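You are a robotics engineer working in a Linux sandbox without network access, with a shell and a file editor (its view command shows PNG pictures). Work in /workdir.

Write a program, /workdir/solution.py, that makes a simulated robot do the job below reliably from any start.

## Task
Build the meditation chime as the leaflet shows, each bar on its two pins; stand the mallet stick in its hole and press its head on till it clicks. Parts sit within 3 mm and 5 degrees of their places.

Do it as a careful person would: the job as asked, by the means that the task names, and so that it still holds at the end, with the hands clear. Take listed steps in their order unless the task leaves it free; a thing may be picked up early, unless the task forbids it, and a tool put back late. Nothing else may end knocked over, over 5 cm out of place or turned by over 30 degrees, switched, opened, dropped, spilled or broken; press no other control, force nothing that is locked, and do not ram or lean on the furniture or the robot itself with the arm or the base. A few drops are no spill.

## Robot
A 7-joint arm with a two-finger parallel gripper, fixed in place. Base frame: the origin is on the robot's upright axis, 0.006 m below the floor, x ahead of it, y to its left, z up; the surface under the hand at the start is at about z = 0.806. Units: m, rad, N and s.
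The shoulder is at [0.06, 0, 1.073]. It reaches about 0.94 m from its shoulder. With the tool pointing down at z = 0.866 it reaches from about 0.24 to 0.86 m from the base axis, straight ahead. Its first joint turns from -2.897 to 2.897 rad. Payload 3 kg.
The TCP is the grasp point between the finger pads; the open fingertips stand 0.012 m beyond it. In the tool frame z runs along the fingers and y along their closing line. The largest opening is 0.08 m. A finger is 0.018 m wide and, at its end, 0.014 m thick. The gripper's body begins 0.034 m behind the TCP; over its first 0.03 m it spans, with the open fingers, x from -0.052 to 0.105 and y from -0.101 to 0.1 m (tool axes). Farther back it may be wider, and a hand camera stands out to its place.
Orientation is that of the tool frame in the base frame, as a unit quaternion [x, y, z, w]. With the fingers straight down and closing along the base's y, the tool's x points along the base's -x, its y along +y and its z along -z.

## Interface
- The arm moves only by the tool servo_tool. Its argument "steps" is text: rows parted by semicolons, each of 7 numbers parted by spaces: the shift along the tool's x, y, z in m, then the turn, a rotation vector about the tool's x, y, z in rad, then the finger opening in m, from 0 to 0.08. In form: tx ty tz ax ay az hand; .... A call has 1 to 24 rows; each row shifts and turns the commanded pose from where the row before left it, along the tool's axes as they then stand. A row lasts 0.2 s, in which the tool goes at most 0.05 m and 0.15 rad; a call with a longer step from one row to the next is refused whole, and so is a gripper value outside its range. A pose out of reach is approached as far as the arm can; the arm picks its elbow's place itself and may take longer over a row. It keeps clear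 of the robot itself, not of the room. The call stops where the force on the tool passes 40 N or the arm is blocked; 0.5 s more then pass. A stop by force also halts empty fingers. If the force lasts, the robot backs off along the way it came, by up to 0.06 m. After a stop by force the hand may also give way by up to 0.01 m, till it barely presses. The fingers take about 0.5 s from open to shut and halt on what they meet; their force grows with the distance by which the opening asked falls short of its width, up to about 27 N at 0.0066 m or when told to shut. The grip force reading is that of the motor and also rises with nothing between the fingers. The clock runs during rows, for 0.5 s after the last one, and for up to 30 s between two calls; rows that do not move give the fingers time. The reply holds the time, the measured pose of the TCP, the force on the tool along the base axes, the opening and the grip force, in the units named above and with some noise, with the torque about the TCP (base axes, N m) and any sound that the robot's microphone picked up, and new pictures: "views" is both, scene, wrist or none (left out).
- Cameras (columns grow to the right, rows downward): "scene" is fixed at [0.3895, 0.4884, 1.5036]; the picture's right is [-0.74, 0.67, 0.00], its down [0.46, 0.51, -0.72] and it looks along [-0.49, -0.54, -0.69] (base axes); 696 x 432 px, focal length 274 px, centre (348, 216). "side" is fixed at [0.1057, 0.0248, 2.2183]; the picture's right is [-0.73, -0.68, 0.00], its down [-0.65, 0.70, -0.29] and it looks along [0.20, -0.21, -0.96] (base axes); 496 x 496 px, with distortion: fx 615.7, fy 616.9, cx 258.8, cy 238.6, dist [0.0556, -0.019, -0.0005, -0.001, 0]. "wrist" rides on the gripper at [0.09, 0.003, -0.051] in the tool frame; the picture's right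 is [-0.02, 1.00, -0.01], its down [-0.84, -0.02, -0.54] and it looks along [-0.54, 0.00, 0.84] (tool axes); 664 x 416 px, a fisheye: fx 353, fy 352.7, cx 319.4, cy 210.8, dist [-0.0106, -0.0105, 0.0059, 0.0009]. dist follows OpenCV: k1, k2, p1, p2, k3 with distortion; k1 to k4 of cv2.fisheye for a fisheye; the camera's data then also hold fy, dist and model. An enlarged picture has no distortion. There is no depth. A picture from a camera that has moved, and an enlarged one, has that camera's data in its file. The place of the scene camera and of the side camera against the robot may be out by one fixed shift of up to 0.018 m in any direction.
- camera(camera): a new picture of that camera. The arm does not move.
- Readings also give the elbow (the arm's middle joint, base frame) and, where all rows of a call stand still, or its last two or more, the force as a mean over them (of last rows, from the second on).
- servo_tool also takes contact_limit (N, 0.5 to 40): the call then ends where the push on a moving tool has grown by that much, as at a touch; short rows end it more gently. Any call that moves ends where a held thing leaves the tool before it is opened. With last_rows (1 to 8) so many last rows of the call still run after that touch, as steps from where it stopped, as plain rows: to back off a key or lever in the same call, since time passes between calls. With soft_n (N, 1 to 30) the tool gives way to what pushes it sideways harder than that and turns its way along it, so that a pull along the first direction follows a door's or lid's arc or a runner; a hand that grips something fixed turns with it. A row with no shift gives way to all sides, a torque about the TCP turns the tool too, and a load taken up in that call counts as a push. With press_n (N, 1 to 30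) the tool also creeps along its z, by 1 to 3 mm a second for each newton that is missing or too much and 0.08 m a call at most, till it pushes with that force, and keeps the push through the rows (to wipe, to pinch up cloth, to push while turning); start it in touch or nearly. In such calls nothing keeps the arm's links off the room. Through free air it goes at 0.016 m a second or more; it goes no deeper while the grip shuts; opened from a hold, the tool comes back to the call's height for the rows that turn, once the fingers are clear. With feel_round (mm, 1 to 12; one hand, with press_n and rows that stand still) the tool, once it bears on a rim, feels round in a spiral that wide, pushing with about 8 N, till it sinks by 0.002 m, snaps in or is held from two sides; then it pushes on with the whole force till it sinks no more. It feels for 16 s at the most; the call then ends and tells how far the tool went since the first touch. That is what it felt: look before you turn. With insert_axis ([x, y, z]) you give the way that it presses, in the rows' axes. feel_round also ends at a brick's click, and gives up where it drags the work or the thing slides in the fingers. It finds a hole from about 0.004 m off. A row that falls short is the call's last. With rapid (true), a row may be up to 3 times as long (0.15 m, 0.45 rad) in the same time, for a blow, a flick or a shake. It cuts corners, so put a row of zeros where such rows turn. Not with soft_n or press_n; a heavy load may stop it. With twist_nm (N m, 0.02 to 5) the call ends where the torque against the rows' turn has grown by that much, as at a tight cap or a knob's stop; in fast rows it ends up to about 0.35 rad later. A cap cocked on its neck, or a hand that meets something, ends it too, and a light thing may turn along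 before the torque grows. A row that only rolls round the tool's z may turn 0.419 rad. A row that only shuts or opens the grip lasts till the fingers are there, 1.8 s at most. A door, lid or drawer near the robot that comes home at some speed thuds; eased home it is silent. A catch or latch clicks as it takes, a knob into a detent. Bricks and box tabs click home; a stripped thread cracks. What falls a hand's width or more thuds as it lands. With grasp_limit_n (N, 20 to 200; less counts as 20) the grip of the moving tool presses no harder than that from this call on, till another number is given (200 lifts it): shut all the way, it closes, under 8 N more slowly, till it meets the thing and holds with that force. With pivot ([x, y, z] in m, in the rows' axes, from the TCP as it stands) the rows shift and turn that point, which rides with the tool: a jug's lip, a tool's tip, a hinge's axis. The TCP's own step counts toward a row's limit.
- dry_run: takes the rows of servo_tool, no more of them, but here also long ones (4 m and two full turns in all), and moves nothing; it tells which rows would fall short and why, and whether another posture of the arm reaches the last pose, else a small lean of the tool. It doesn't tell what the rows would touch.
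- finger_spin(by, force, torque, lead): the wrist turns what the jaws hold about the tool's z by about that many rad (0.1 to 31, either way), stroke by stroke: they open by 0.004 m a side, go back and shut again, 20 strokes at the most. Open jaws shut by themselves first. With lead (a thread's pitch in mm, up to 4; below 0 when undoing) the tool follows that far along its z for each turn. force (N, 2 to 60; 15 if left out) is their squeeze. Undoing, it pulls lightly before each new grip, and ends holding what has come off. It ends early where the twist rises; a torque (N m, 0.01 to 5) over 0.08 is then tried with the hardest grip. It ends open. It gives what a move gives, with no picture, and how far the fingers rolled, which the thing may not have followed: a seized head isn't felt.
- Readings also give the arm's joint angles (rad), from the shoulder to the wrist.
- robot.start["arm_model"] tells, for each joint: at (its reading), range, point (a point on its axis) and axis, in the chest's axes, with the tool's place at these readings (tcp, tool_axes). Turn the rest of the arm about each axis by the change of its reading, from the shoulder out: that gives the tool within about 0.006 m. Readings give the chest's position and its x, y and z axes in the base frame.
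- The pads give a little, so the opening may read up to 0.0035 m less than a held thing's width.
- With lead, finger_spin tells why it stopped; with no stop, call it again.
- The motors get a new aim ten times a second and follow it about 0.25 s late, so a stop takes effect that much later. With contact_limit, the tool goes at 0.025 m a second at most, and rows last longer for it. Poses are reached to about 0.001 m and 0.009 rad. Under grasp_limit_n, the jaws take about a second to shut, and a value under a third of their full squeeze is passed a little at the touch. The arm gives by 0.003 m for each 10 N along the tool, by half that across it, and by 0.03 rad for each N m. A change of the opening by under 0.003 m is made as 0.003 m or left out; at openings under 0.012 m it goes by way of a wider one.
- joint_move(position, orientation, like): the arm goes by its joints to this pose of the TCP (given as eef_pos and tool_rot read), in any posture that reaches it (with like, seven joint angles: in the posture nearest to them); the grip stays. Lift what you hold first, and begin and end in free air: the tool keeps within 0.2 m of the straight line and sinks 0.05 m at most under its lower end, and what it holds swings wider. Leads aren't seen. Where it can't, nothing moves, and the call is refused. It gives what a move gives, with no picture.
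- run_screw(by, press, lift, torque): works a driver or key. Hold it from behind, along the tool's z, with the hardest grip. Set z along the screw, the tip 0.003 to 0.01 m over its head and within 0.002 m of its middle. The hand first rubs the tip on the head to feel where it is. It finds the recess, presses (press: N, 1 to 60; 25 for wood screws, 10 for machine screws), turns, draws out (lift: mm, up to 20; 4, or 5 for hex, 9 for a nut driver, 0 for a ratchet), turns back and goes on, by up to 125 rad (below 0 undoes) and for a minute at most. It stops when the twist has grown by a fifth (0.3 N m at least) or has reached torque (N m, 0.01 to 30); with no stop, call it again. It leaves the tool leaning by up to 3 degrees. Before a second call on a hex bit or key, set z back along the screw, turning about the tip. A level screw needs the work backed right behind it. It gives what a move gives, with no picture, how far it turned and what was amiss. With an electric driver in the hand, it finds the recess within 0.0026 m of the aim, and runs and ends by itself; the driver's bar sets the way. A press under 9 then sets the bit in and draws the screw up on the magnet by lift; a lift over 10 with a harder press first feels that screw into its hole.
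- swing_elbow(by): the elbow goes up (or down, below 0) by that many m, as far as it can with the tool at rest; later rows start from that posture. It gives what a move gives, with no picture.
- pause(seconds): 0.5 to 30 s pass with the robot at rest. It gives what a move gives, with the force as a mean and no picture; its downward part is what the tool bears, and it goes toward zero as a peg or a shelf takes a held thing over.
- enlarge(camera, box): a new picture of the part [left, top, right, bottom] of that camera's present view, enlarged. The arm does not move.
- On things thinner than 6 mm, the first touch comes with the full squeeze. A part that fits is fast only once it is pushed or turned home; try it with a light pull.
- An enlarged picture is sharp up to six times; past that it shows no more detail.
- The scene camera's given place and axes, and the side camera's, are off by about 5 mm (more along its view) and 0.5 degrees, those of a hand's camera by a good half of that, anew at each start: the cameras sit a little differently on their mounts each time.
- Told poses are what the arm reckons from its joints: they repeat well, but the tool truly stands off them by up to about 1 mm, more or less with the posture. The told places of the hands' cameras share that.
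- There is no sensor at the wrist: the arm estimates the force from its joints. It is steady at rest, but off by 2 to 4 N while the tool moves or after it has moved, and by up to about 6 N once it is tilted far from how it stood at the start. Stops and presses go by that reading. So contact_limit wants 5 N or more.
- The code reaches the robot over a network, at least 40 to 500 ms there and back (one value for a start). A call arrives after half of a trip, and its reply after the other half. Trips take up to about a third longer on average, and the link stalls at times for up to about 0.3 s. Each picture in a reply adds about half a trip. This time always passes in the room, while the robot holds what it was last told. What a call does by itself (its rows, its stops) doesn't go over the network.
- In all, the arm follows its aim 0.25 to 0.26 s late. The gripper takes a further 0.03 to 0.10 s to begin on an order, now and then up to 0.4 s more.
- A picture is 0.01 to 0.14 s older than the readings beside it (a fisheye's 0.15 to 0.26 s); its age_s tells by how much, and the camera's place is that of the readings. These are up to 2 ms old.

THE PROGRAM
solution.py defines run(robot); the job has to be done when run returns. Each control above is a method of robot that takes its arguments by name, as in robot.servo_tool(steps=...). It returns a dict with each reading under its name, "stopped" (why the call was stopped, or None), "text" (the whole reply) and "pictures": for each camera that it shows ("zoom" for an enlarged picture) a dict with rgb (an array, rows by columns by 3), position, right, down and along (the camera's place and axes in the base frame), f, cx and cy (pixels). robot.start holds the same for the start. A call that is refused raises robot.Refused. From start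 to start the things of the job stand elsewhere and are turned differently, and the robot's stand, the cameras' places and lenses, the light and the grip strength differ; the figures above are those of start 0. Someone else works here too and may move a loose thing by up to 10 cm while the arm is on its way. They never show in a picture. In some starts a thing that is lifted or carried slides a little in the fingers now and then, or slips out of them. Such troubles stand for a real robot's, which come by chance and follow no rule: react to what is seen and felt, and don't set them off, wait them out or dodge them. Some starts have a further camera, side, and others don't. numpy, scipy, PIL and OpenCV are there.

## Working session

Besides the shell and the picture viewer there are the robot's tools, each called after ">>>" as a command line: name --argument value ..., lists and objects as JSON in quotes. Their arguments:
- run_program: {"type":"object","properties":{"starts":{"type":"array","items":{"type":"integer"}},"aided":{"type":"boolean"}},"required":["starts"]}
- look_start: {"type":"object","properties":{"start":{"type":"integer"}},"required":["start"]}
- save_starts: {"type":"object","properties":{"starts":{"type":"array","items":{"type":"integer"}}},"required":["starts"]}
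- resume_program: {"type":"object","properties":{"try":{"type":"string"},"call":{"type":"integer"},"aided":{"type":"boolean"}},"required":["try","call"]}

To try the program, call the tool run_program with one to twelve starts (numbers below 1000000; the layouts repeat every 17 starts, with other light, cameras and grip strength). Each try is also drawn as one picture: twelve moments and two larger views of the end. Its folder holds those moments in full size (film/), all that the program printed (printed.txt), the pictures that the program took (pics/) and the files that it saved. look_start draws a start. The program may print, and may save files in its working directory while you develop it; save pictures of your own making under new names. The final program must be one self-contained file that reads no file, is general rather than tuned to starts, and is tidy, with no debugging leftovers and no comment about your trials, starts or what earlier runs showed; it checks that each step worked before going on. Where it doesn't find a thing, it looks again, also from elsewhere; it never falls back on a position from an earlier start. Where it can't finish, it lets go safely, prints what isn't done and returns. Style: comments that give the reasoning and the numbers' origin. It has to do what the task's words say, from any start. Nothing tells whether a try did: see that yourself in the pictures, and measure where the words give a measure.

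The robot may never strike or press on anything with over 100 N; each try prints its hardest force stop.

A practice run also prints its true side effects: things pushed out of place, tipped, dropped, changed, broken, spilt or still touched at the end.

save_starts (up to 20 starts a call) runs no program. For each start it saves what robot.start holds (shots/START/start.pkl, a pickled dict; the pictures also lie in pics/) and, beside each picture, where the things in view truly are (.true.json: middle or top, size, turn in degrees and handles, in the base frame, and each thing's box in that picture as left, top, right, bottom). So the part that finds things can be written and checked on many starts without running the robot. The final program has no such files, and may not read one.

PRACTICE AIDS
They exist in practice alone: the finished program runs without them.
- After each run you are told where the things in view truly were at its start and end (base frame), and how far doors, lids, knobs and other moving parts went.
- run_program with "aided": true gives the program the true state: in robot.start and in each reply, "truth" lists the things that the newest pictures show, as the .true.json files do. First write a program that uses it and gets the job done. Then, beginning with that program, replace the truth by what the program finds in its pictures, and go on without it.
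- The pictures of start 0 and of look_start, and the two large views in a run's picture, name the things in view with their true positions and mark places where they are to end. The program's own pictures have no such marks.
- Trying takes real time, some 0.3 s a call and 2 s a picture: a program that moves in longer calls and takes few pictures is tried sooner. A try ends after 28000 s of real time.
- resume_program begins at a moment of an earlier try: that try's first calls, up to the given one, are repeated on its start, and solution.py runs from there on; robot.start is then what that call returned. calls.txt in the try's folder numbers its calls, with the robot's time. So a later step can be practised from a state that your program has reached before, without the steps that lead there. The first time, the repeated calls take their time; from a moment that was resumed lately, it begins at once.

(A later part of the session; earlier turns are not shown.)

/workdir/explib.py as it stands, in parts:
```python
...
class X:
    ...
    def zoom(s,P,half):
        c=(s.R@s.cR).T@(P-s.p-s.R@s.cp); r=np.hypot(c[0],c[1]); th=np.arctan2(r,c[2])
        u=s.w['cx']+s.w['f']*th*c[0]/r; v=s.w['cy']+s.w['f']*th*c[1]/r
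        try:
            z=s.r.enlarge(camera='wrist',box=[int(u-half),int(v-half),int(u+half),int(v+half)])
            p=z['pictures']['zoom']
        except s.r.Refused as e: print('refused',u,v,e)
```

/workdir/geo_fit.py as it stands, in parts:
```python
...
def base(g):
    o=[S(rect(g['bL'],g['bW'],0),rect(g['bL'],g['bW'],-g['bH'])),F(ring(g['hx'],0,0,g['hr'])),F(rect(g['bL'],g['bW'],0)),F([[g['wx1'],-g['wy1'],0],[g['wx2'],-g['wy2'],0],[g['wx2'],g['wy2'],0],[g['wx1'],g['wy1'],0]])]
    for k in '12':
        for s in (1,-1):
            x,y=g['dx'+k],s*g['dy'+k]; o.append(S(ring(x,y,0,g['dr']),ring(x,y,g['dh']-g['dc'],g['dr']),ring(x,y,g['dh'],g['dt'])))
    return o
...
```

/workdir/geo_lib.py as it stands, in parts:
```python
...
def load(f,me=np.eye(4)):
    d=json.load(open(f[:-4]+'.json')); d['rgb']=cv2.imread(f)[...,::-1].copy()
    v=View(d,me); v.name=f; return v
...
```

>>> run_program --starts '[408,409,410,411,412,413,414,415,416,417,418,419]'

```text
start 408: the program ran to its end; ended at 752 s after 397 calls; force stops 0; side effects: none; picture: runs/065_start408/film.png
truly, at the start (base frame, m): chime base middle [0.324, -0.213, 0.829], turned -134.0 degrees; pin bridge middle [0.457, -0.353, 0.829], turned 43.0 degrees; pin bridge middle [0.477, -0.394, 0.829], turned 46.0 degrees; chime bar middle [0.121, -0.442, 0.828], turned 53.0 degrees; chime bar middle [0.618, 0.123, 0.828], turned -133.0 degrees; chime bar middle [0.562, 0.009, 0.828], turned 41.0 degrees; chime bar middle [0.186, -0.41, 0.828], turned 75.0 degrees; chime bar middle [0.039, -0.541, 0.828], turned -141.0 degrees; chime bar middle [0.097, -0.491, 0.828], turned -136.0 degrees; chime bar middle [0.588, 0.029, 0.828], turned -141.0 degrees; chime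 bar middle [0.513, -0.062, 0.828], turned 54.0 degrees; mallet stick middle [0.355, -0.484, 0.885], turned -35.0 degrees; mallet head middle [0.636, -0.144, 0.817], turned -89.0 degrees; bridge board middle [0.48, -0.365, 0.819], turned -136.0 degrees; add key middle [0.247, -0.614, 0.864], slid to -0.0 (shut 0.0, open 0.002); start key middle [0.221, -0.645, 0.864], slid to -0.0 (shut 0.0, open 0.002)
truly, at the end (base frame, m): chime base middle [0.324, -0.213, 0.829], turned -134.0 degrees; pin bridge middle [0.308, -0.18, 0.857], turned 49.0 degrees; pin bridge middle [0.358, -0.228, 0.857], turned 43.0 degrees; chime bar middle [0.413, -0.122, 0.864], turned 46.0 degrees; chime bar middle [0.391, -0.146, 0.864], turned -134.0 degrees; chime bar middle [0.367, -0.169, 0.864], turned 46.0 degrees; chime bar middle [0.345, -0.193, 0.864], turned 47.0 degrees; chime bar middle [0.323, -0.216, 0.864], turned -134.0 degrees; chime bar middle [0.299, -0.239, 0.864], turned -134.0 degrees; chime bar middle [0.275, -0.262, 0.864], turned -134.0 degrees; chime bar middle [0.252, -0.286, 0.864], turned 46.0 degrees; mallet stick middle [0.227, -0.313, 0.888], turned -46.0 degrees; mallet head middle [0.227, -0.313, 0.961], turned -132.0 degrees; bridge board middle [0.48, -0.365, 0.819], turned -136.0 degrees; bar board middle [0.113, -0.471, 0.815], turned -130.0 degrees
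truly, parts that move: add key slides from 0 (shut) to 2 (open) mm: -0 at the start, -0 to -0 on the way, -0 at the end; start key slides from 0 (shut) to 2 (open) mm: -0 at the start, -0 to -0 on the way, -0 at the end; middle bench drawer slides from 0 (shut) to 360 (open) mm: 0 at the start, 0 to 0 on the way, 0 at the end; clear key slides from 0 (shut) to 2 (open) mm: -0 at the start, -0 to -0 on the way, -0 at the end
The chime is built, and the mallet stands in its hole with its head on.

start 409: the program ran to its end; ended at 831 s after 397 calls; force stops 0; side effects: none; picture: runs/065_start409/film.png
truly, at the start (base frame, m): chime base middle [0.387, 0.442, 0.829], turned -43.0 degrees; pin bridge middle [0.525, 0.58, 0.829], turned 130.0 degrees; pin bridge middle [0.556, 0.604, 0.829], turned -52.0 degrees; chime bar middle [0.077, 0.726, 0.825], turned -50.0 degrees; chime bar middle [0.631, 0.212, 0.825], turned 126.0 degrees; chime bar middle [0.176, 0.612, 0.825], turned -42.0 degrees; chime bar middle [0.684, 0.139, 0.825], turned 132.0 degrees; chime bar middle [0.59, 0.305, 0.825], turned 114.0 degrees; chime bar middle [0.127, 0.66, 0.825], turned -58.0 degrees; chime bar middle [0.232, 0.598, 0.825], turned 141.0 degrees; chime bar middle [0.668, 0.191, 0.825], turned 122.0 degrees; mallet stick middle [0.663, 0.462, 0.89], turned -82.0 degrees; mallet head middle [0.363, 0.721, 0.824], turned 47.0 degrees; bar board middle [0.647, 0.205, 0.812], turned -54.0 degrees; add key middle [0.772, 0.33, 0.862], slid to -0.0 (shut 0.0, open 0.002); bridge board middle [0.53, 0.596, 0.818], turned -45.0 degrees
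truly, at the end (base frame, m): chime base middle [0.387, 0.442, 0.829], turned -43.0 degrees; pin bridge middle [0.352, 0.425, 0.86], turned 140.0 degrees; pin bridge middle [0.403, 0.479, 0.86], turned -47.0 degrees; chime bar middle [0.286, 0.537, 0.867], turned -43.0 degrees; chime bar middle [0.313, 0.513, 0.867], turned 137.0 degrees; chime bar middle [0.338, 0.488, 0.867], turned -43.0 degrees; chime bar middle [0.364, 0.464, 0.867], turned 137.0 degrees; chime bar middle [0.39, 0.44, 0.867], turned 137.0 degrees; chime bar middle [0.417, 0.415, 0.867], turned -43.0 degrees; chime bar middle [0.443, 0.391, 0.867], turned 137.0 degrees; chime bar middle [0.467, 0.365, 0.867], turned 137.0 degrees; mallet stick middle [0.498, 0.338, 0.893], turned -76.0 degrees; mallet head middle [0.498, 0.338, 0.973], turned 0.0 degrees; bar board middle [0.647, 0.205, 0.812], turned -54.0 degrees; add key middle [0.772, 0.33, 0.862], slid to -0.0 (shut 0.0, open 0.002); bridge board middle [0.53, 0.596, 0.818], turned -45.0 degrees
truly, parts that move: add key slides from 0 (shut) to 2 (open) mm: -0 at the start, -0 to -0 on the way, -0 at the end; middle bench drawer slides from 0 (shut) to 360 (open) mm: 0 at the start, 0 to 0 on the way, 0 at the end; start key slides from 0 (shut) to 2 (open) mm: -0 at the start, -0 to -0 on the way, -0 at the end; clear key slides from 0 (shut) to 2 (open) mm: -0 at the start, -0 to -0 on the way, -0 at the end
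The chime is built, and the mallet stands in its hole with its head on.

start 410: the program ran to its end; ended at 629 s after 390 calls; force stops 0; side effects: none; picture: runs/065_start410/film.png
truly, at the start (base frame, m): chime base middle [0.355, 0.349, 0.833], turned -4.0 degrees; pin bridge middle [0.327, 0.547, 0.833], turned -7.0 degrees; pin bridge middle [0.313, 0.598, 0.833], turned 1.0 degrees; chime bar middle [0.63, 0.344, 0.83], turned -22.0 degrees; chime bar middle [0.07, 0.375, 0.83], turned -13.0 degrees; chime bar middle [0.126, 0.398, 0.83], turned -5.0 degrees; chime bar middle [0.785, 0.328, 0.83], turned 4.0 degrees; chime bar middle [-0.072, 0.362, 0.83], turned 6.0 degrees; chime bar middle [-0.011, 0.362, 0.83], turned 18.0 degrees; chime bar middle [0.716, 0.353, 0.83], turned -172.0 degrees; chime bar middle [0.583, 0.355, 0.83], turned 147.0 degrees; mallet stick middle [0.522, 0.565, 0.89], turned -68.0 degrees; mallet head middle [0.055, 0.651, 0.82], turned -43.0 degrees; bridge board middle [0.324, 0.566, 0.822], turned -2.0 degrees; bar board middle [0.036, 0.381, 0.817], turned 5.0 degrees; chime leaflet middle [0.423, 0.747, 0.941], turned -2.0 degrees
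truly, at the end (base frame, m): chime base middle [0.355, 0.349, 0.833], turned -4.0 degrees; pin bridge middle [0.34, 0.315, 0.862], turned -1.0 degrees; pin bridge middle [0.344, 0.385, 0.862], turned -7.0 degrees; chime bar middle [0.225, 0.357, 0.869], turned -4.0 degrees; chime bar middle [0.258, 0.355, 0.869], turned -4.0 degrees; chime bar middle [0.291, 0.352, 0.869], turned -4.0 degrees; chime bar middle [0.325, 0.35, 0.869], turned -4.0 degrees; chime bar middle [0.359, 0.348, 0.869], turned -4.0 degrees; chime bar middle [0.392, 0.345, 0.869], turned -4.0 degrees; chime bar middle [0.426, 0.343, 0.869], turned 176.0 degrees; chime bar middle [0.46, 0.34, 0.869], turned 176.0 degrees; mallet stick middle [0.498, 0.339, 0.893], turned -76.0 degrees; mallet head middle [0.498, 0.339, 0.969], turned -77.0 degrees; bar board middle [0.675, 0.342, 0.817], turned 0.0 degrees
truly, parts that move: middle bench drawer slides from 0 (shut) to 360 (open) mm: 0 at the start, 0 to 0 on the way, 0 at the end; add key slides from 0 (shut) to 2 (open) mm: -0 at the start, -0 to -0 on the way, -0 at the end; start key slides from 0 (shut) to 2 (open) mm: -0 at the start, -0 to -0 on the way, -0 at the end; clear key slides from 0 (shut) to 2 (open) mm: -0 at the start, -0 to -0 on the way, -0 at the end; mat spray trigger turns from 0 (shut) to 20 (open) degrees: -0 at the start, -0 to -0 on the way, -0 at the end
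The chime is built, and the mallet stands in its hole with its head on.

start 411: the program ran to its end; ended at 741 s after 402 calls; force stops 0; side effects: none; picture: runs/065_start411/film.png
truly, at the start (base frame, m): chime base middle [0.338, 0.478, 0.815], turned -50.0 degrees; pin bridge middle [0.466, 0.57, 0.815], turned -50.0 degrees; pin bridge middle [0.485, 0.666, 0.815], turned 136.0 degrees; chime bar middle [0.138, 0.69, 0.812], turned 127.0 degrees; chime bar middle [0.535, 0.237, 0.812], turned 147.0 degrees; chime bar middle [0.616, 0.13, 0.812], turned -55.0 degrees; chime bar middle [0.017, 0.753, 0.812], turned 146.0 degrees; chime bar middle [0.145, 0.65, 0.812], turned 131.0 degrees; chime bar middle [0.578, 0.179, 0.812], turned 124.0 degrees; chime bar middle [0.478, 0.245, 0.812], turned 132.0 degrees; chime bar middle [0.088, 0.729, 0.812], turned -30.0 degrees; mallet stick middle [0.581, 0.476, 0.872], turned 121.0 degrees; mallet head middle [0.462, 0.491, 0.803], turned -71.0 degrees; bar board middle [0.091, 0.711, 0.8], turned -41.0 degrees
truly, at the end (base frame, m): chime base middle [0.338, 0.478, 0.815], turned -50.0 degrees; pin bridge middle [0.304, 0.465, 0.844], turned -46.0 degrees; pin bridge middle [0.356, 0.51, 0.844], turned 127.0 degrees; chime bar middle [0.255, 0.576, 0.85], turned 131.0 degrees; chime bar middle [0.277, 0.551, 0.85], turned 130.0 degrees; chime bar middle [0.298, 0.525, 0.85], turned -49.0 degrees; chime bar middle [0.32, 0.5, 0.85], turned 131.0 degrees; chime bar middle [0.34, 0.476, 0.85], turned 131.0 degrees; chime bar middle [0.362, 0.449, 0.85], turned 131.0 degrees; chime bar middle [0.383, 0.424, 0.85], turned 130.0 degrees; chime bar middle [0.404, 0.399, 0.85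], turned -50.0 degrees; mallet stick middle [0.429, 0.37, 0.875], turned 127.0 degrees; mallet head middle [0.429, 0.371, 0.948], turned -86.0 degrees; bridge board middle [0.47, 0.611, 0.805], turned -50.0 degrees; bar board middle [0.549, 0.208, 0.8], turned -40.0 degrees; add key middle [0.691, 0.318, 0.85], slid to -0.0 (shut 0.0, open 0.002)
truly, parts that move: middle bench drawer slides from 0 (shut) to 360 (open) mm: 0 at the start, 0 to 0 on the way, 0 at the end; add key slides from 0 (shut) to 2 (open) mm: -0 at the start, -0 to -0 on the way, -0 at the end; start key slides from 0 (shut) to 2 (open) mm: -0 at the start, -0 to -0 on the way, -0 at the end; mat spray trigger turns from 0 (shut) to 20 (open) degrees: -0 at the start, -0 to -0 on the way, -0 at the end; clear key slides from 0 (shut) to 2 (open) mm: -0 at the start, -0 to -0 on the way, -0 at the end
The chime is built, and the mallet stands in its hole with its head on.

start 412: the program ran to its end; ended at 664 s after 392 calls; force stops 1, the hardest at 40 N; side effects: none; picture: runs/065_start412/film.png
truly, at the start (base frame, m): chime base middle [0.421, -0.02, 0.821], turned -92.0 degrees; pin bridge middle [0.593, -0.008, 0.821], turned 87.0 degrees; pin bridge middle [0.644, -0.004, 0.821], turned -100.0 degrees; chime bar middle [0.474, 0.407, 0.817], turned 71.0 degrees; chime bar middle [0.375, -0.311, 0.817], turned 101.0 degrees; chime bar middle [0.453, 0.297, 0.817], turned -94.0 degrees; chime bar middle [0.436, 0.216, 0.817], turned -83.0 degrees; chime bar middle [0.376, -0.232, 0.817], turned -104.0 degrees; chime bar middle [0.445, 0.337, 0.817], turned 84.0 degrees; chime bar middle [0.374, -0.409, 0.817], turned 102.0 degrees; chime bar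 middle [0.371, -0.358, 0.817], turned 90.0 degrees; mallet stick middle [0.611, -0.193, 0.88], turned 29.0 degrees; mallet head middle [0.638, 0.271, 0.808], turned 164.0 degrees; bridge board middle [0.621, -0.01, 0.81], turned -93.0 degrees; chime leaflet middle [0.804, -0.038, 0.928], turned -94.0 degrees; add key middle [0.578, -0.383, 0.854], slid to -0.0 (shut 0.0, open 0.002)
truly, at the end (base frame, m): chime base middle [0.421, -0.02, 0.821], turned -92.0 degrees; pin bridge middle [0.385, -0.005, 0.851], turned 91.0 degrees; pin bridge middle [0.458, -0.007, 0.851], turned -95.0 degrees; chime bar middle [0.425, 0.116, 0.858], turned 88.0 degrees; chime bar middle [0.424, 0.081, 0.858], turned 88.0 degrees; chime bar middle [0.423, 0.046, 0.858], turned -92.0 degrees; chime bar middle [0.422, 0.011, 0.858], turned -92.0 degrees; chime bar middle [0.421, -0.023, 0.858], turned -92.0 degrees; chime bar middle [0.42, -0.059, 0.858], turned 88.0 degrees; chime bar middle [0.418, -0.093, 0.858], turned 88.0 degrees; chime bar middle [0.417, -0.128, 0.858], turned 88.0 degrees; mallet stick middle [0.417, -0.167, 0.883], turned 31.0 degrees; mallet head middle [0.417, -0.167, 0.961], turned 102.0 degrees; bridge board middle [0.621, -0.01, 0.81], turned -93.0 degrees; bar board middle [0.382, -0.333, 0.804], turned -93.0 degrees; add key middle [0.578, -0.383, 0.854], slid to -0.0 (shut 0.0, open 0.002)
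truly, parts that move: add key slides from 0 (shut) to 2 (open) mm: -0 at the start, -0 to -0 on the way, -0 at the end; middle bench drawer slides from 0 (shut) to 360 (open) mm: 0 at the start, 0 to 0 on the way, 0 at the end; start key slides from 0 (shut) to 2 (open) mm: -0 at the start, -0 to -0 on the way, -0 at the end; mat spray trigger turns from 0 (shut) to 20 (open) degrees: -0 at the start, -0 to -0 on the way, -0 at the end
The chime is built, and the mallet stands in its hole with its head on.

start 413: the program ran to its end; ended at 1484 s after 659 calls; force stops 0; side effects: none; picture: runs/065_start413/film.png
truly, at the start (base frame, m): chime base middle [0.411, 0.385, 0.82], turned -45.0 degrees; pin bridge middle [0.518, 0.459, 0.821], turned 131.0 degrees; pin bridge middle [0.554, 0.522, 0.821], turned 130.0 degrees; chime bar middle [0.169, 0.593, 0.816], turned 132.0 degrees; chime bar middle [0.08, 0.692, 0.816], turned 136.0 degrees; chime bar middle [0.595, 0.173, 0.816], turned 134.0 degrees; chime bar middle [0.678, 0.061, 0.816], turned -47.0 degrees; chime bar middle [0.554, 0.212, 0.816], turned 151.0 degrees; chime bar middle [0.64, 0.124, 0.816], turned 145.0 degrees; chime bar middle [0.206, 0.543, 0.816], turned 131.0 degrees; chime bar middle [0.147, 0.655, 0.816], turned -65.0 degrees; mallet stick middle [0.637, 0.351, 0.879], turned 18.0 degrees; mallet head middle [0.427, 0.801, 0.808], turned 95.0 degrees; bar board middle [0.155, 0.621, 0.804], turned -49.0 degrees; bridge board middle [0.544, 0.491, 0.81], turned -51.0 degrees
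truly, at the end (base frame, m): chime base middle [0.411, 0.385, 0.82], turned -45.0 degrees; pin bridge middle [0.376, 0.369, 0.85], turned 138.0 degrees; pin bridge middle [0.427, 0.42, 0.85], turned 132.0 degrees; chime bar middle [0.318, 0.479, 0.857], turned 136.0 degrees; chime bar middle [0.34, 0.455, 0.857], turned 135.0 degrees; chime bar middle [0.366, 0.432, 0.857], turned 135.0 degrees; chime bar middle [0.389, 0.406, 0.857], turned -45.0 degrees; chime bar middle [0.414, 0.383, 0.857], turned 135.0 degrees; chime bar middle [0.438, 0.358, 0.857], turned 135.0 degrees; chime bar middle [0.463, 0.335, 0.857], turned 135.0 degrees; chime bar middle [0.486, 0.309, 0.857], turned -45.0 degrees; mallet stick middle [0.514, 0.283, 0.882], turned 32.0 degrees; mallet head middle [0.504, 0.847, 0.808], turned 93.0 degrees; chime leaflet middle [0.659, 0.661, 0.928], turned -46.0 degrees; yoga block middle [0.256, 0.875, 0.834], turned 38.0 degrees; bridge board middle [0.544, 0.491, 0.81], turned -51.0 degrees
truly, parts that move: middle bench drawer slides from 0 (shut) to 360 (open) mm: 0 at the start, 0 to 0 on the way, 0 at the end; add key slides from 0 (shut) to 2 (open) mm: -0 at the start, -0 to -0 on the way, -0 at the end; start key slides from 0 (shut) to 2 (open) mm: -0 at the start, -0 to -0 on the way, -0 at the end; clear key slides from 0 (shut) to 2 (open) mm: -0 at the start, -0 to -0 on the way, -0 at the end; mat spray trigger turns from 0 (shut) to 20 (open) degrees: -0 at the start, -0 to -0 on the way, -0 at the end
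Stopped: the head couldn't be fitted. Not in place: head.

start 414: the program ran to its end; ended at 618 s after 376 calls; force stops 0; side effects: none; picture: runs/065_start414/film.png
truly, at the start (base frame, m): chime base middle [0.417, 0.451, 0.828], turned -54.0 degrees; pin bridge middle [0.544, 0.6, 0.828], turned 120.0 degrees; pin bridge middle [0.585, 0.627, 0.828], turned -55.0 degrees; chime bar middle [0.16, 0.661, 0.825], turned 120.0 degrees; chime bar middle [0.073, 0.753, 0.825], turned -44.0 degrees; chime bar middle [0.635, 0.25, 0.825], turned -19.0 degrees; chime bar middle [0.728, 0.167, 0.825], turned 145.0 degrees; chime bar middle [0.142, 0.69, 0.825], turned 119.0 degrees; chime bar middle [0.687, 0.199, 0.825], turned -54.0 degrees; chime bar middle [0.22, 0.605, 0.825], turned -40.0 degrees; chime bar middle [0.58, 0.275, 0.825], turned 139.0 degrees; mallet stick middle [0.661, 0.497, 0.885], turned -124.0 degrees; mallet head middle [0.425, 0.611, 0.816], turned 128.0 degrees
truly, at the end (base frame, m): chime base middle [0.417, 0.451, 0.828], turned -54.0 degrees; pin bridge middle [0.381, 0.441, 0.856], turned 129.0 degrees; pin bridge middle [0.437, 0.482, 0.856], turned -58.0 degrees; chime bar middle [0.342, 0.555, 0.863], turned 126.0 degrees; chime bar middle [0.362, 0.528, 0.863], turned -54.0 degrees; chime bar middle [0.38, 0.502, 0.863], turned -54.0 degrees; chime bar middle [0.4, 0.474, 0.863], turned 126.0 degrees; chime bar middle [0.42, 0.449, 0.863], turned 126.0 degrees; chime bar middle [0.438, 0.422, 0.863], turned -54.0 degrees; chime bar middle [0.458, 0.394, 0.863], turned -54.0 degrees; chime bar middle [0.477, 0.367, 0.863], turned 126.0 degrees; mallet stick middle [0.499, 0.337, 0.888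], turned -116.0 degrees; mallet head middle [0.499, 0.337, 0.962], turned 105.0 degrees; bar board middle [0.662, 0.209, 0.813], turned -47.0 degrees; add key middle [0.786, 0.335, 0.863], slid to -0.0 (shut 0.0, open 0.002); bridge board middle [0.539, 0.621, 0.818], turned -45.0 degrees
truly, parts that move: middle bench drawer slides from 0 (shut) to 360 (open) mm: 53.5 at the start, 53.5 to 53.5 on the way, 53.5 at the end; add key slides from 0 (shut) to 2 (open) mm: -0 at the start, -0 to -0 on the way, -0 at the end; start key slides from 0 (shut) to 2 (open) mm: -0 at the start, -0 to -0 on the way, -0 at the end; clear key slides from 0 (shut) to 2 (open) mm: -0 at the start, -0 to -0 on the way, -0 at the end
The chime is built, and the mallet stands in its hole with its head on.

start 415: the program ran to its end; ended at 734 s after 403 calls; force stops 0; side effects: none; picture: runs/065_start415/film.png
truly, at the start (base frame, m): chime base middle [0.49, 0.021, 0.831], turned -93.0 degrees; pin bridge middle [0.631, 0.07, 0.831], turned 78.0 degrees; pin bridge middle [0.67, 0.063, 0.831], turned -99.0 degrees; chime bar middle [0.416, 0.468, 0.828], turned 93.0 degrees; chime bar middle [0.406, -0.261, 0.828], turned 86.0 degrees; chime bar middle [0.429, 0.325, 0.828], turned 75.0 degrees; chime bar middle [0.405, -0.221, 0.828], turned -95.0 degrees; chime bar middle [0.406, 0.282, 0.828], turned 83.0 degrees; chime bar middle [0.432, -0.369, 0.828], turned -72.0 degrees; chime bar middle [0.441, 0.4, 0.828], turned 111.0 degrees; chime bar middle [0.404, -0.308, 0.828], turned -83.0 degrees; mallet stick middle [0.644, -0.112, 0.888], turned 77.0 degrees; mallet head middle [0.603, 0.245, 0.827], turned 142.0 degrees; bar board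 middle [0.426, 0.367, 0.815], turned -92.0 degrees
truly, at the end (base frame, m): chime base middle [0.49, 0.021, 0.831], turned -93.0 degrees; pin bridge middle [0.457, 0.035, 0.86], turned 91.0 degrees; pin bridge middle [0.526, 0.032, 0.86], turned -96.0 degrees; chime bar middle [0.497, 0.149, 0.867], turned 87.0 degrees; chime bar middle [0.495, 0.116, 0.867], turned 87.0 degrees; chime bar middle [0.494, 0.083, 0.867], turned 87.0 degrees; chime bar middle [0.493, 0.051, 0.867], turned -93.0 degrees; chime bar middle [0.49, 0.017, 0.867], turned 87.0 degrees; chime bar middle [0.489, -0.016, 0.867], turned -92.0 degrees; chime bar middle [0.488, -0.049, 0.867], turned 87.0 degrees; chime bar middle [0.485, -0.082, 0.867], turned -93.0 degrees; mallet stick middle [0.484, -0.121, 0.891], turned 78.0 degrees; mallet head middle [0.484, -0.121, 0.966], turned 109.0 degrees; bridge board middle [0.644, 0.063, 0.821], turned -90.0 degrees; add key middle [0.605, -0.311, 0.866], slid to -0.0 (shut 0.0, open 0.002); bar board middle [0.418, -0.297, 0.815], turned -86.0 degrees
truly, parts that move: add key slides from 0 (shut) to 2 (open) mm: -0 at the start, -0 to -0 on the way, -0 at the end; middle bench drawer slides from 0 (shut) to 360 (open) mm: -0 at the start, -0 to -0 on the way, -0 at the end; start key slides from 0 (shut) to 2 (open) mm: -0 at the start, -0 to -0 on the way, -0 at the end; mat spray trigger turns from 0 (shut) to 20 (open) degrees: -0 at the start, -0 to -0 on the way, -0 at the end; clear key slides from 0 (shut) to 2 (open) mm: -0 at the start, -0 to -0 on the way, -0 at the end
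The chime is built, and the mallet stands in its hole with its head on.

start 416: the program ran to its end; ended at 684 s after 412 calls; force stops 0; side effects: none; picture: runs/065_start416/film.png
truly, at the start (base frame, m): chime base middle [0.394, 0.424, 0.822], turned -45.0 degrees; pin bridge middle [0.514, 0.505, 0.822], turned 131.0 degrees; pin bridge middle [0.559, 0.546, 0.822], turned 130.0 degrees; chime bar middle [0.153, 0.643, 0.817], turned 119.0 degrees; chime bar middle [0.665, 0.06, 0.817], turned 162.0 degrees; chime bar middle [0.104, 0.744, 0.817], turned 109.0 degrees; chime bar middle [0.552, 0.161, 0.817], turned -48.0 degrees; chime bar middle [0.131, 0.688, 0.817], turned 113.0 degrees; chime bar middle [0.525, 0.226, 0.817], turned 135.0 degrees; chime bar middle [0.591, 0.13, 0.817], turned 127.0 degrees; chime bar middle [0.188, 0.583, 0.817], turned -78.0 degrees; mallet stick middle [0.652, 0.399, 0.881], turned 3.0 degrees; mallet head middle [0.323, 0.702, 0.809], turned 51.0 degrees; bar board middle [0.142, 0.671, 0.805], turned -53.0 degrees; bridge board middle [0.537, 0.539, 0.811], turned -51.0 degrees
truly, at the end (base frame, m): chime base middle [0.394, 0.424, 0.822], turned -45.0 degrees; pin bridge middle [0.36, 0.408, 0.851], turned 139.0 degrees; pin bridge middle [0.41, 0.459, 0.851], turned 132.0 degrees; chime bar middle [0.3, 0.517, 0.858], turned 135.0 degrees; chime bar middle [0.324, 0.493, 0.858], turned 135.0 degrees; chime bar middle [0.348, 0.469, 0.858], turned 135.0 degrees; chime bar middle [0.373, 0.445, 0.858], turned -45.0 degrees; chime bar middle [0.396, 0.422, 0.858], turned 135.0 degrees; chime bar middle [0.421, 0.397, 0.858], turned 135.0 degrees; chime bar middle [0.445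, 0.373, 0.858], turned 135.0 degrees; chime bar middle [0.47, 0.349, 0.858], turned -45.0 degrees; mallet stick middle [0.498, 0.322, 0.884], turned 17.0 degrees; mallet head middle [0.498, 0.322, 0.961], turned 2.0 degrees; bridge board middle [0.537, 0.539, 0.811], turned -51.0 degrees; bar board middle [0.59, 0.144, 0.805], turned -45.0 degrees; add key middle [0.744, 0.277, 0.856], slid to -0.0 (shut 0.0, open 0.002)
truly, parts that move: middle bench drawer slides from 0 (shut) to 360 (open) mm: 0 at the start, 0 to 0 on the way, 0 at the end; add key slides from 0 (shut) to 2 (open) mm: -0 at the start, -0 to -0 on the way, -0 at the end; start key slides from 0 (shut) to 2 (open) mm: -0 at the start, -0 to -0 on the way, -0 at the end; mat spray trigger turns from 0 (shut) to 20 (open) degrees: -0 at the start, -0 to -0 on the way, -0 at the end; clear key slides from 0 (shut) to 2 (open) mm: -0 at the start, -0 to -0 on the way, -0 at the end
The chime is built, and the mallet stands in its hole with its head on.

start 417: the program ran to its end; ended at 779 s after 383 calls; force stops 0; side effects: none; picture: runs/065_start417/film.png
truly, at the start (base frame, m): chime base middle [0.376, 0.104, 0.822], turned -93.0 degrees; pin bridge middle [0.598, 0.158, 0.823], turned 79.0 degrees; pin bridge middle [0.632, 0.138, 0.823], turned 79.0 degrees; chime bar middle [0.404, -0.2, 0.818], turned -83.0 degrees; chime bar middle [0.414, 0.399, 0.818], turned 85.0 degrees; chime bar middle [0.396, -0.159, 0.818], turned -92.0 degrees; chime bar middle [0.41, -0.321, 0.818], turned 101.0 degrees; chime bar middle [0.423, 0.502, 0.818], turned -102.0 degrees; chime bar middle [0.408, 0.321, 0.818], turned -108.0 degrees; chime bar middle [0.387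, -0.267, 0.818], turned -101.0 degrees; chime bar middle [0.4, 0.456, 0.818], turned -80.0 degrees; mallet stick middle [0.618, -0.044, 0.879], turned 122.0 degrees; mallet head middle [0.538, 0.161, 0.81], turned -83.0 degrees; bar board middle [0.403, -0.237, 0.807], turned -92.0 degrees; add key middle [0.58, -0.266, 0.858], slid to -0.0 (shut 0.0, open 0.002); start key middle [0.58, -0.306, 0.858], slid to -0.0 (shut 0.0, open 0.002)
truly, at the end (base frame, m): chime base middle [0.375, 0.104, 0.822], turned -93.0 degrees; pin bridge middle [0.342, 0.119, 0.851], turned 90.0 degrees; pin bridge middle [0.41, 0.115, 0.851], turned 83.0 degrees; chime bar middle [0.383, 0.231, 0.857], turned -93.0 degrees; chime bar middle [0.381, 0.198, 0.857], turned 87.0 degrees; chime bar middle [0.379, 0.166, 0.857], turned -93.0 degrees; chime bar middle [0.377, 0.134, 0.857], turned 87.0 degrees; chime bar middle [0.376, 0.101, 0.857], turned -94.0 degrees; chime bar middle [0.374, 0.068, 0.857], turned -93.0 degrees; chime bar middle [0.372, 0.035, 0.857], turned -93.0 degrees; chime bar middle [0.369, 0.002, 0.857], turned -93.0 degrees; mallet stick middle [0.367, -0.035, 0.881], turned 120.0 degrees; mallet head middle [0.367, -0.035, 0.955], turned -114.0 degrees; bar board middle [0.403, -0.237, 0.807], turned -92.0 degrees; bridge board middle [0.621, 0.149, 0.812], turned -92.0 degrees; add key middle [0.58, -0.266, 0.858], slid to -0.0 (shut 0.0, open 0.002)
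truly, parts that move: add key slides from 0 (shut) to 2 (open) mm: -0 at the start, -0 to -0 on the way, -0 at the end; start key slides from 0 (shut) to 2 (open) mm: -0 at the start, -0 to -0 on the way, -0 at the end; middle bench drawer slides from 0 (shut) to 360 (open) mm: 0 at the start, 0 to 0 on the way, 0 at the end; mat spray trigger turns from 0 (shut) to 20 (open) degrees: -0 at the start, -0 to -0 on the way, -0 at the end; clear key slides from 0 (shut) to 2 (open) mm: -0 at the start, -0 to -0 on the way, -0 at the end
The chime is built, and the mallet stands in its hole with its head on.

start 418: the program ran to its end; ended at 1016 s after 461 calls; force stops 0; side effects: none; picture: runs/065_start418/film.png
truly, at the start (base frame, m): chime base middle [0.439, 0.027, 0.832], turned -87.0 degrees; pin bridge middle [0.572, 0.031, 0.833], turned 86.0 degrees; pin bridge middle [0.642, 0.008, 0.833], turned 91.0 degrees; chime bar middle [0.417, 0.351, 0.83], turned 73.0 degrees; chime bar middle [0.421, -0.302, 0.83], turned -96.0 degrees; chime bar middle [0.415, 0.407, 0.83], turned -103.0 degrees; chime bar middle [0.439, 0.457, 0.83], turned -116.0 degrees; chime bar middle [0.386, -0.408, 0.83], turned 94.0 degrees; chime bar middle [0.41, -0.353, 0.83], turned 100.0 degrees; chime bar middle [0.408, 0.28, 0.83], turned -104.0 degrees; chime bar middle [0.425, -0.248, 0.83], turned 70.0 degrees; mallet stick middle [0.565, -0.137, 0.89], turned 103.0 degrees; mallet head middle [0.575, 0.275, 0.82], turned 45.0 degrees; bar board middle [0.424, 0.358, 0.817], turned -93.0 degrees; bridge board middle [0.599, 0.029, 0.822], turned -94.0 degrees; yoga block middle [0.681, 0.403, 0.846], turned 39.0 degrees
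truly, at the end (base frame, m): chime base middle [0.439, 0.027, 0.832], turned -87.0 degrees; pin bridge middle [0.403, 0.038, 0.862], turned 96.0 degrees; pin bridge middle [0.474, 0.042, 0.862], turned 90.0 degrees; chime bar middle [0.433, 0.157, 0.869], turned 94.0 degrees; chime bar middle [0.435, 0.124, 0.869], turned -87.0 degrees; chime bar middle [0.436, 0.091, 0.869], turned -87.0 degrees; chime bar middle [0.437, 0.057, 0.869], turned -87.0 degrees; chime bar middle [0.44, 0.024, 0.869], turned 93.0 degrees; chime bar middle [0.44, -0.01, 0.869], turned 93.0 degrees; chime bar middle [0.442, -0.044, 0.869], turned -87.0 degrees; chime bar middle [0.444, -0.078, 0.869], turned 93.0 degrees; mallet stick middle [0.447, -0.117, 0.893], turned 109.0 degrees; mallet head middle [0.447, -0.117, 0.969], turned -11.0 degrees; bridge board middle [0.599, 0.029, 0.822], turned -94.0 degrees; add key middle [0.577, -0.326, 0.867], slid to -0.0 (shut 0.0, open 0.002); bar board middle [0.416, -0.313, 0.817], turned -98.0 degrees
truly, parts that move: middle bench drawer slides from 0 (shut) to 360 (open) mm: 0 at the start, 0 to 0 on the way, 0 at the end; add key slides from 0 (shut) to 2 (open) mm: -0 at the start, -0 to -0 on the way, -0 at the end; mat spray trigger turns from 0 (shut) to 20 (open) degrees: -0 at the start, -0 to -0 on the way, -0 at the end; start key slides from 0 (shut) to 2 (open) mm: -0 at the start, -0 to -0 on the way, -0 at the end; clear key slides from 0 (shut) to 2 (open) mm: -0 at the start, -0 to -0 on the way, -0 at the end
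The chime is built, and the mallet stands in its hole with its head on.

start 419: the program ran to its end; ended at 654 s after 399 calls; force stops 0; side effects: none; picture: runs/065_start419/film.png
truly, at the start (base frame, m): chime base middle [0.34, 0.432, 0.818], turned -44.0 degrees; pin bridge middle [0.462, 0.503, 0.818], turned 130.0 degrees; pin bridge middle [0.475, 0.549, 0.818], turned 133.0 degrees; chime bar middle [0.52, 0.195, 0.814], turned 112.0 degrees; chime bar middle [0.122, 0.62, 0.814], turned 152.0 degrees; chime bar middle [0.494, 0.236, 0.814], turned -57.0 degrees; chime bar middle [0.154, 0.58, 0.814], turned -43.0 degrees; chime bar middle [0.074, 0.638, 0.814], turned -34.0 degrees; chime bar middle [0.578, 0.062, 0.814], turned 129.0 degrees; chime bar middle [0.016, 0.671, 0.814], turned -3.0 degrees; chime bar middle [0.539, 0.12, 0.814], turned -72.0 degrees; mallet stick middle [0.598, 0.396, 0.876], turned 14.0 degrees; mallet head middle [0.316, 0.821, 0.806], turned -34.0 degrees; bar board middle [0.537, 0.149, 0.802], turned -59.0 degrees; add key middle [0.656, 0.266, 0.852], slid to -0.0 (shut 0.0, open 0.002); start key middle [0.676, 0.231, 0.852], slid to -0.0 (shut 0.0, open 0.002)
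truly, at the end (base frame, m): chime base middle [0.34, 0.432, 0.818], turned -44.0 degrees; pin bridge middle [0.306, 0.415, 0.847], turned 139.0 degrees; pin bridge middle [0.355, 0.466, 0.847], turned 133.0 degrees; chime bar middle [0.245, 0.523, 0.854], turned 136.0 degrees; chime bar middle [0.268, 0.5, 0.854], turned 136.0 degrees; chime bar middle [0.293, 0.476, 0.854], turned -44.0 degrees; chime bar middle [0.317, 0.453, 0.854], turned -44.0 degrees; chime bar middle [0.343, 0.429, 0.854], turned -44.0 degrees; chime bar middle [0.367, 0.406, 0.854], turned 136.0 degrees; chime bar middle [0.391, 0.382, 0.854], turned -43.0 degrees; chime bar middle [0.416, 0.358, 0.854], turned -44.0 degrees; mallet stick middle [0.444, 0.331, 0.879], turned 31.0 degrees; mallet head middle [0.444, 0.331, 0.955], turned -72.0 degrees; add key middle [0.656, 0.266, 0.852], slid to -0.0 (shut 0.0, open 0.002); bridge board middle [0.479, 0.53, 0.807], turned -49.0 degrees; mat spray trigger middle [0.762, 0.438, 0.974], turned to -0.0 degrees (shut 0.0, open 20.0)
truly, parts that move: add key slides from 0 (shut) to 2 (open) mm: -0 at the start, -0 to -0 on the way, -0 at the end; start key slides from 0 (shut) to 2 (open) mm: -0 at the start, -0 to -0 on the way, -0 at the end; clear key slides from 0 (shut) to 2 (open) mm: -0 at the start, -0 to -0 on the way, -0 at the end; middle bench drawer slides from 0 (shut) to 360 (open) mm: 39.5 at the start, 39.5 to 39.5 on the way, 39.5 at the end; mat spray trigger turns from 0 (shut) to 20 (open) degrees: -0 at the start, -0 to -0 on the way, -0 at the end
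The chime is built, and the mallet stands in its hole with its head on.
```

View /workdir/runs/065_start413/film.png

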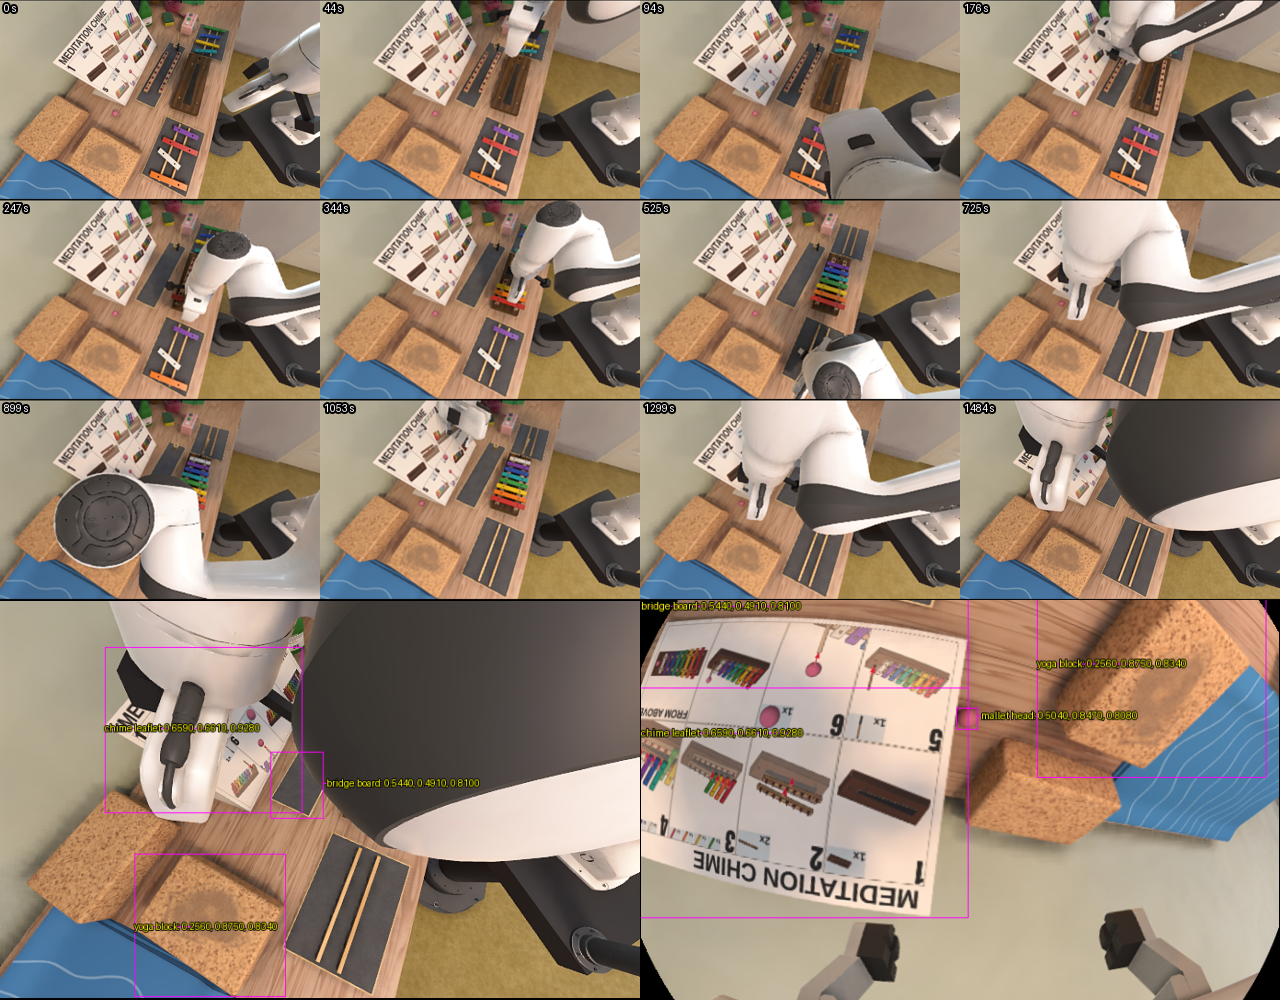

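```bash
cd /workdir && cp solution.py dev/final_v10.py; for d in runs/065_start*; do echo $d $(grep -c . $d/calls.txt) pics $(ls $d/pics/*.png | wc -l); done; ls runs/065_start413/pics | tail -3; cut -d' ' -f4- runs/065_start418/calls.txt | sort | uniq -c; cat p.py | head -20
```

```text
runs/065_start408 397 pics 110
runs/065_start409 397 pics 119
runs/065_start410 390 pics 111
runs/065_start411 402 pics 119
runs/065_start412 392 pics 111
runs/065_start413 659 pics 141
runs/065_start414 376 pics 111
runs/065_start415 403 pics 118
runs/065_start416 412 pics 125
runs/065_start417 383 pics 111
runs/065_start418 461 pics 128
runs/065_start419 399 pics 113
705_zoom.png
713_zoom.json
713_zoom.png
    125 enlarge
    318 servo_tool
     18 swing_elbow
"""p.py run ncols scale picnumbers... (1-based zoom index as in log 'pN'); N:x,y,w crops"""
import sys,glob,os,cv2,numpy as np
run=glob.glob('/workdir/runs/'+sys.argv[1])[0]; n=int(sys.argv[2]); S=int(664*float(sys.argv[3]))
ims=[]
for a in sys.argv[4:]:
    if '_' in a: run=glob.glob('/workdir/runs/'+a)[0]; continue
    F=sorted(glob.glob(run+'/pics/*zoom.png'),key=lambda f:int(os.path.basename(f).split('_')[0]))
    if '_ji' in open(run+'/solution.py').read(): F=F[1:]
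    k,_,c=a.partition(':')
    for kk in (range(int(k.split('-')[0]),int(k.split('-')[1])+1) if '-' in k else [int(k)]):
        im=cv2.imread(F[kk-1])
        if c: x,y,w=map(int,c.split(',')); im=im[y:y+w,x:x+w]
        im=cv2.resize(im,(S,S),interpolation=cv2.INTER_AREA if im.shape[0]>S else cv2.INTER_CUBIC); cv2.putText(im,str(kk),(4,18),0,0.6,(0,255,255),2); ims.append(im)
while len(ims)%n: ims.append(ims[0]*0)
cv2.imwrite('/workdir/v/a.png',np.vstack([np.hstack(ims[i:i+n]) for i in range(0,len(ims),n)]))
```

```bash
cd /workdir && python3 p.py 065_start413 5 0.36 93-107
```

```text
(no output)
```

View /workdir/v/a.png

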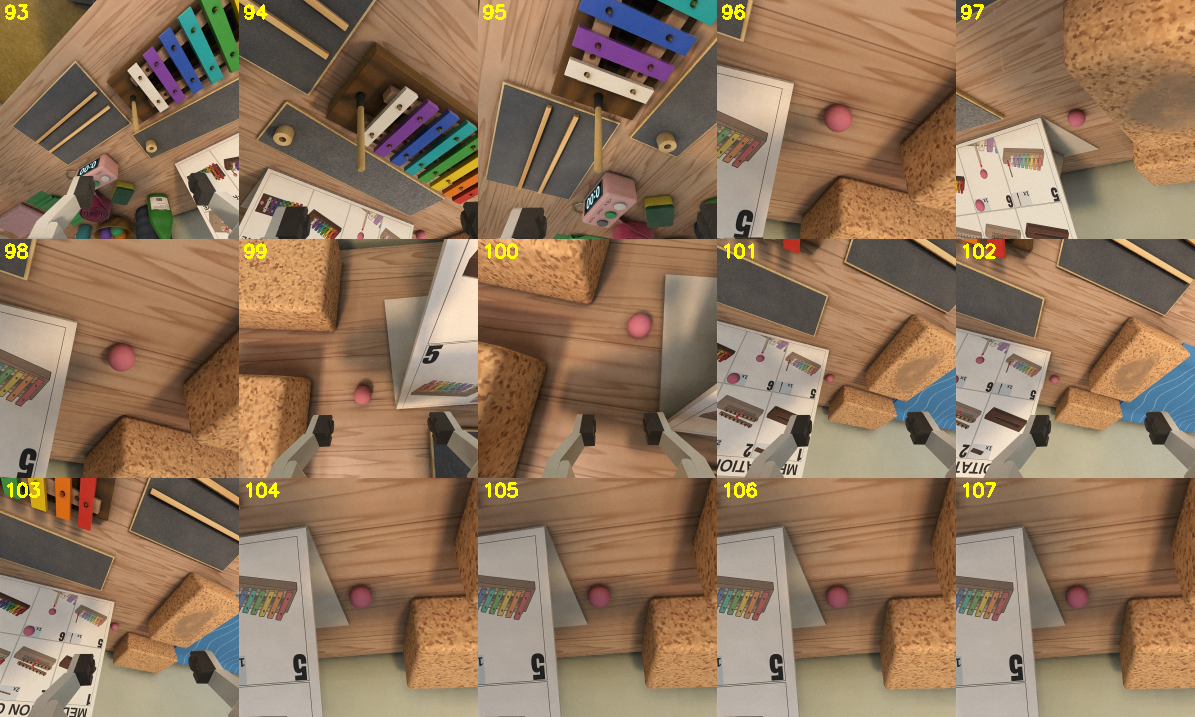

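```bash
cd /workdir && cat > dev/meas065.py <<'EOF'
import numpy as np
# base(x,y,z,deg) | bars (x,y,z,deg) | bridges | stick | head, mm
D={
408:("324 -213 829 -134","413 -122 864 46;391 -146 864 -134;367 -169 864 46;345 -193 864 47;323 -216 864 -134;299 -239 864 -134;275 -262 864 -134;252 -286 864 46","308 -180 857 49;358 -228 857 43","227 -313 888","227 -313 961"),
409:("387 442 829 -43","286 537 867 -43;313 513 867 137;338 488 867 -43;364 464 867 137;390 440 867 137;417 415 867 -43;443 391 867 137;467 365 867 137","352 425 860 140;403 479 860 -47","498 338 893","498 338 973"),
410:("355 349 833 -4","225 357 869 -4;258 355 869 -4;291 352 869 -4;325 350 869 -4;359 348 869 -4;392 345 869 -4;426 343 869 176;460 340 869 176","340 315 862 -1;344 385 862 -7","498 339 893","498 339 969"),
411:("338 478 815 -50","255 576 850 131;277 551 850 130;298 525 850 -49;320 500 850 131;340 476 850 131;362 449 850 131;383 424 850 130;404 399 850 -50","304 465 844 -46;356 510 844 127","429 370 875","429 371 948"),
412:("421 -20 821 -92","425 116 858 88;424 81 858 88;423 46 858 -92;422 11 858 -92;421 -23 858 -92;420 -59 858 88;418 -93 858 88;417 -128 858 88","385 -5 851 91;458 -7 851 -95","417 -167 883","417 -167 961"),
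414:("417 451 828 -54","342 555 863 126;362 528 863 -54;380 502 863 -54;400 474 863 126;420 449 863 126;438 422 863 -54;458 394 863 -54;477 367 863 126","381 441 856 129;437 482 856 -58","499 337 888","499 337 962"),
415:("490 21 831 -93","497 149 867 87;495 116 867 87;494 83 867 87;493 51 867 -93;490 17 867 87;489 -16 867 -92;488 -49 867 87;485 -82 867 -93","457 35 860 91;526 32 860 -96","484 -121 891","484 -121 966"),
416:("394 424 822 -45","300 517 858 135;324 493 858 135;348 469 858 135;373 445 858 -45;396 422 858 135;421 397 858 135;445 373 858 135;470 349 858 -45","360 408 851 139;410 459 851 132","498 322 884","498 322 961"),
417:("375 104 822 -93","383 231 857 -93;381 198 857 87;379 166 857 -93;377 134 857 87;376 101 857 -94;374 68 857 -93;372 35 857 -93;369 2 857 -93","342 119 851 90;410 115 851 83","367 -35 881","367 -35 955"),
418:("439 27 832 -87","433 157 869 94;435 124 869 -87;436 91 869 -87;437 57 869 -87;440 24 869 93;440 -10 869 93;442 -44 869 -87;444 -78 869 93","403 38 862 96;474 42 862 90","447 -117 893","447 -117 969"),
419:("340 432 818 -44","245 523 854 136;268 500 854 136;293 476 854 -44;317 453 854 -44;343 429 854 -44;367 406 854 136;391 382 854 -43;416 358 854 -44","306 415 847 139;355 466 847 133","444 331 879","444 331 955")}
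P=lambda s:np.array([[float(v) for v in r.split()] for r in s.split(';')])
for k,(b,bars,br,st,hd) in D.items():
    b,bars,br,st,hd=P(b)[0],P(bars),P(br),P(st)[0],P(hd)[0]
    a=np.radians(b[3]); R=np.array([[np.cos(a),-np.sin(a)],[np.sin(a),np.cos(a)]])
    L=(bars[:,:2]-b[:2])@R; s=np.linalg.norm(st[:2]-b[:2])/144.6
    e=np.linalg.norm(L-np.c_[(-132.3+34*np.arange(8))*s,np.zeros(8)],axis=1)
    B=(br[:,:2]-b[:2])@R; eb=np.linalg.norm(np.c_[B[:,0],abs(B[:,1])]-np.array([-13.3,35.6])*s,axis=1)
    print(k,f"size {s:.3f} bars max {e.max():.1f} mm {abs((bars[:,3]-b[3]+90)%180-90).max():.0f} deg; bridges {eb.max():.1f}; stick depth err {st[2]-b[2]-61.5*s:+.1f}; head err {hd[2]-st[2]-76.6*s:+.1f}, aside {np.linalg.norm(hd[:2]-st[:2]):.0f}")
EOF
python3 dev/meas065.py
python3 - <<'EOF'
import glob,json,os,numpy as np
for d in sorted(glob.glob('/workdir/runs/065_start*')):
    F=sorted(glob.glob(d+'/pics/*zoom.json'),key=lambda f:int(os.path.basename(f).split('_')[0]))
    J=[json.load(open(f)) for f in F]
    z=[j['position'][2] for j in J]; al=[np.array(j['along']) for j in J]
    tri=[i+1 for i in range(24,len(J)-2) if z[i]>1.07 and abs(z[i]-z[i+1])<.004 and abs(z[i]-z[i+2])<.004 and al[i]@al[i+2]>0.999]
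    print(d[-3:],len(J),'searches at',tri[:6])
EOF
```

```text
408 size 0.963 bars max 1.7 mm 1 deg; bridges 0.6; stick depth err -0.3; head err -0.8, aside 0
409 size 1.052 bars max 1.8 mm 0 deg; bridges 1.1; stick depth err -0.7; head err -0.6, aside 0
410 size 0.991 bars max 1.8 mm 0 deg; bridges 0.7; stick depth err -1.0; head err +0.1, aside 0
411 size 0.977 bars max 1.2 mm 1 deg; bridges 1.2; stick depth err -0.1; head err -1.8, aside 1
412 size 1.017 bars max 1.7 mm 0 deg; bridges 0.8; stick depth err -0.5; head err +0.1, aside 0
414 size 0.971 bars max 1.3 mm 0 deg; bridges 0.5; stick depth err +0.3; head err -0.4, aside 0
415 size 0.983 bars max 1.9 mm 1 deg; bridges 1.5; stick depth err -0.4; head err -0.3, aside 0
416 size 1.007 bars max 1.3 mm 0 deg; bridges 0.8; stick depth err +0.0; head err -0.2, aside 0
417 size 0.963 bars max 1.3 mm 1 deg; bridges 0.7; stick depth err -0.2; head err +0.2, aside 0
418 size 0.997 bars max 2.0 mm 1 deg; bridges 0.4; stick depth err -0.3; head err -0.4, aside 0
419 size 1.003 bars max 1.2 mm 1 deg; bridges 1.0; stick depth err -0.7; head err -0.8, aside 0
408 107 searches at []
409 116 searches at [77]
410 108 searches at []
411 116 searches at [47]
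412 108 searches at []
413 138 searches at [101]
414 108 searches at []
415 115 searches at [46]
416 122 searches at [52, 59]
417 108 searches at []
418 125 searches at [28, 56]
419 110 searches at []
```

```bash
cd /workdir && python3 p.py 065_start409 6 0.33 75-77 065_start411 45-47 065_start415 44-46 065_start416 50-52 57-59 065_start418 26-28 54-56
```

```text
(no output)
```

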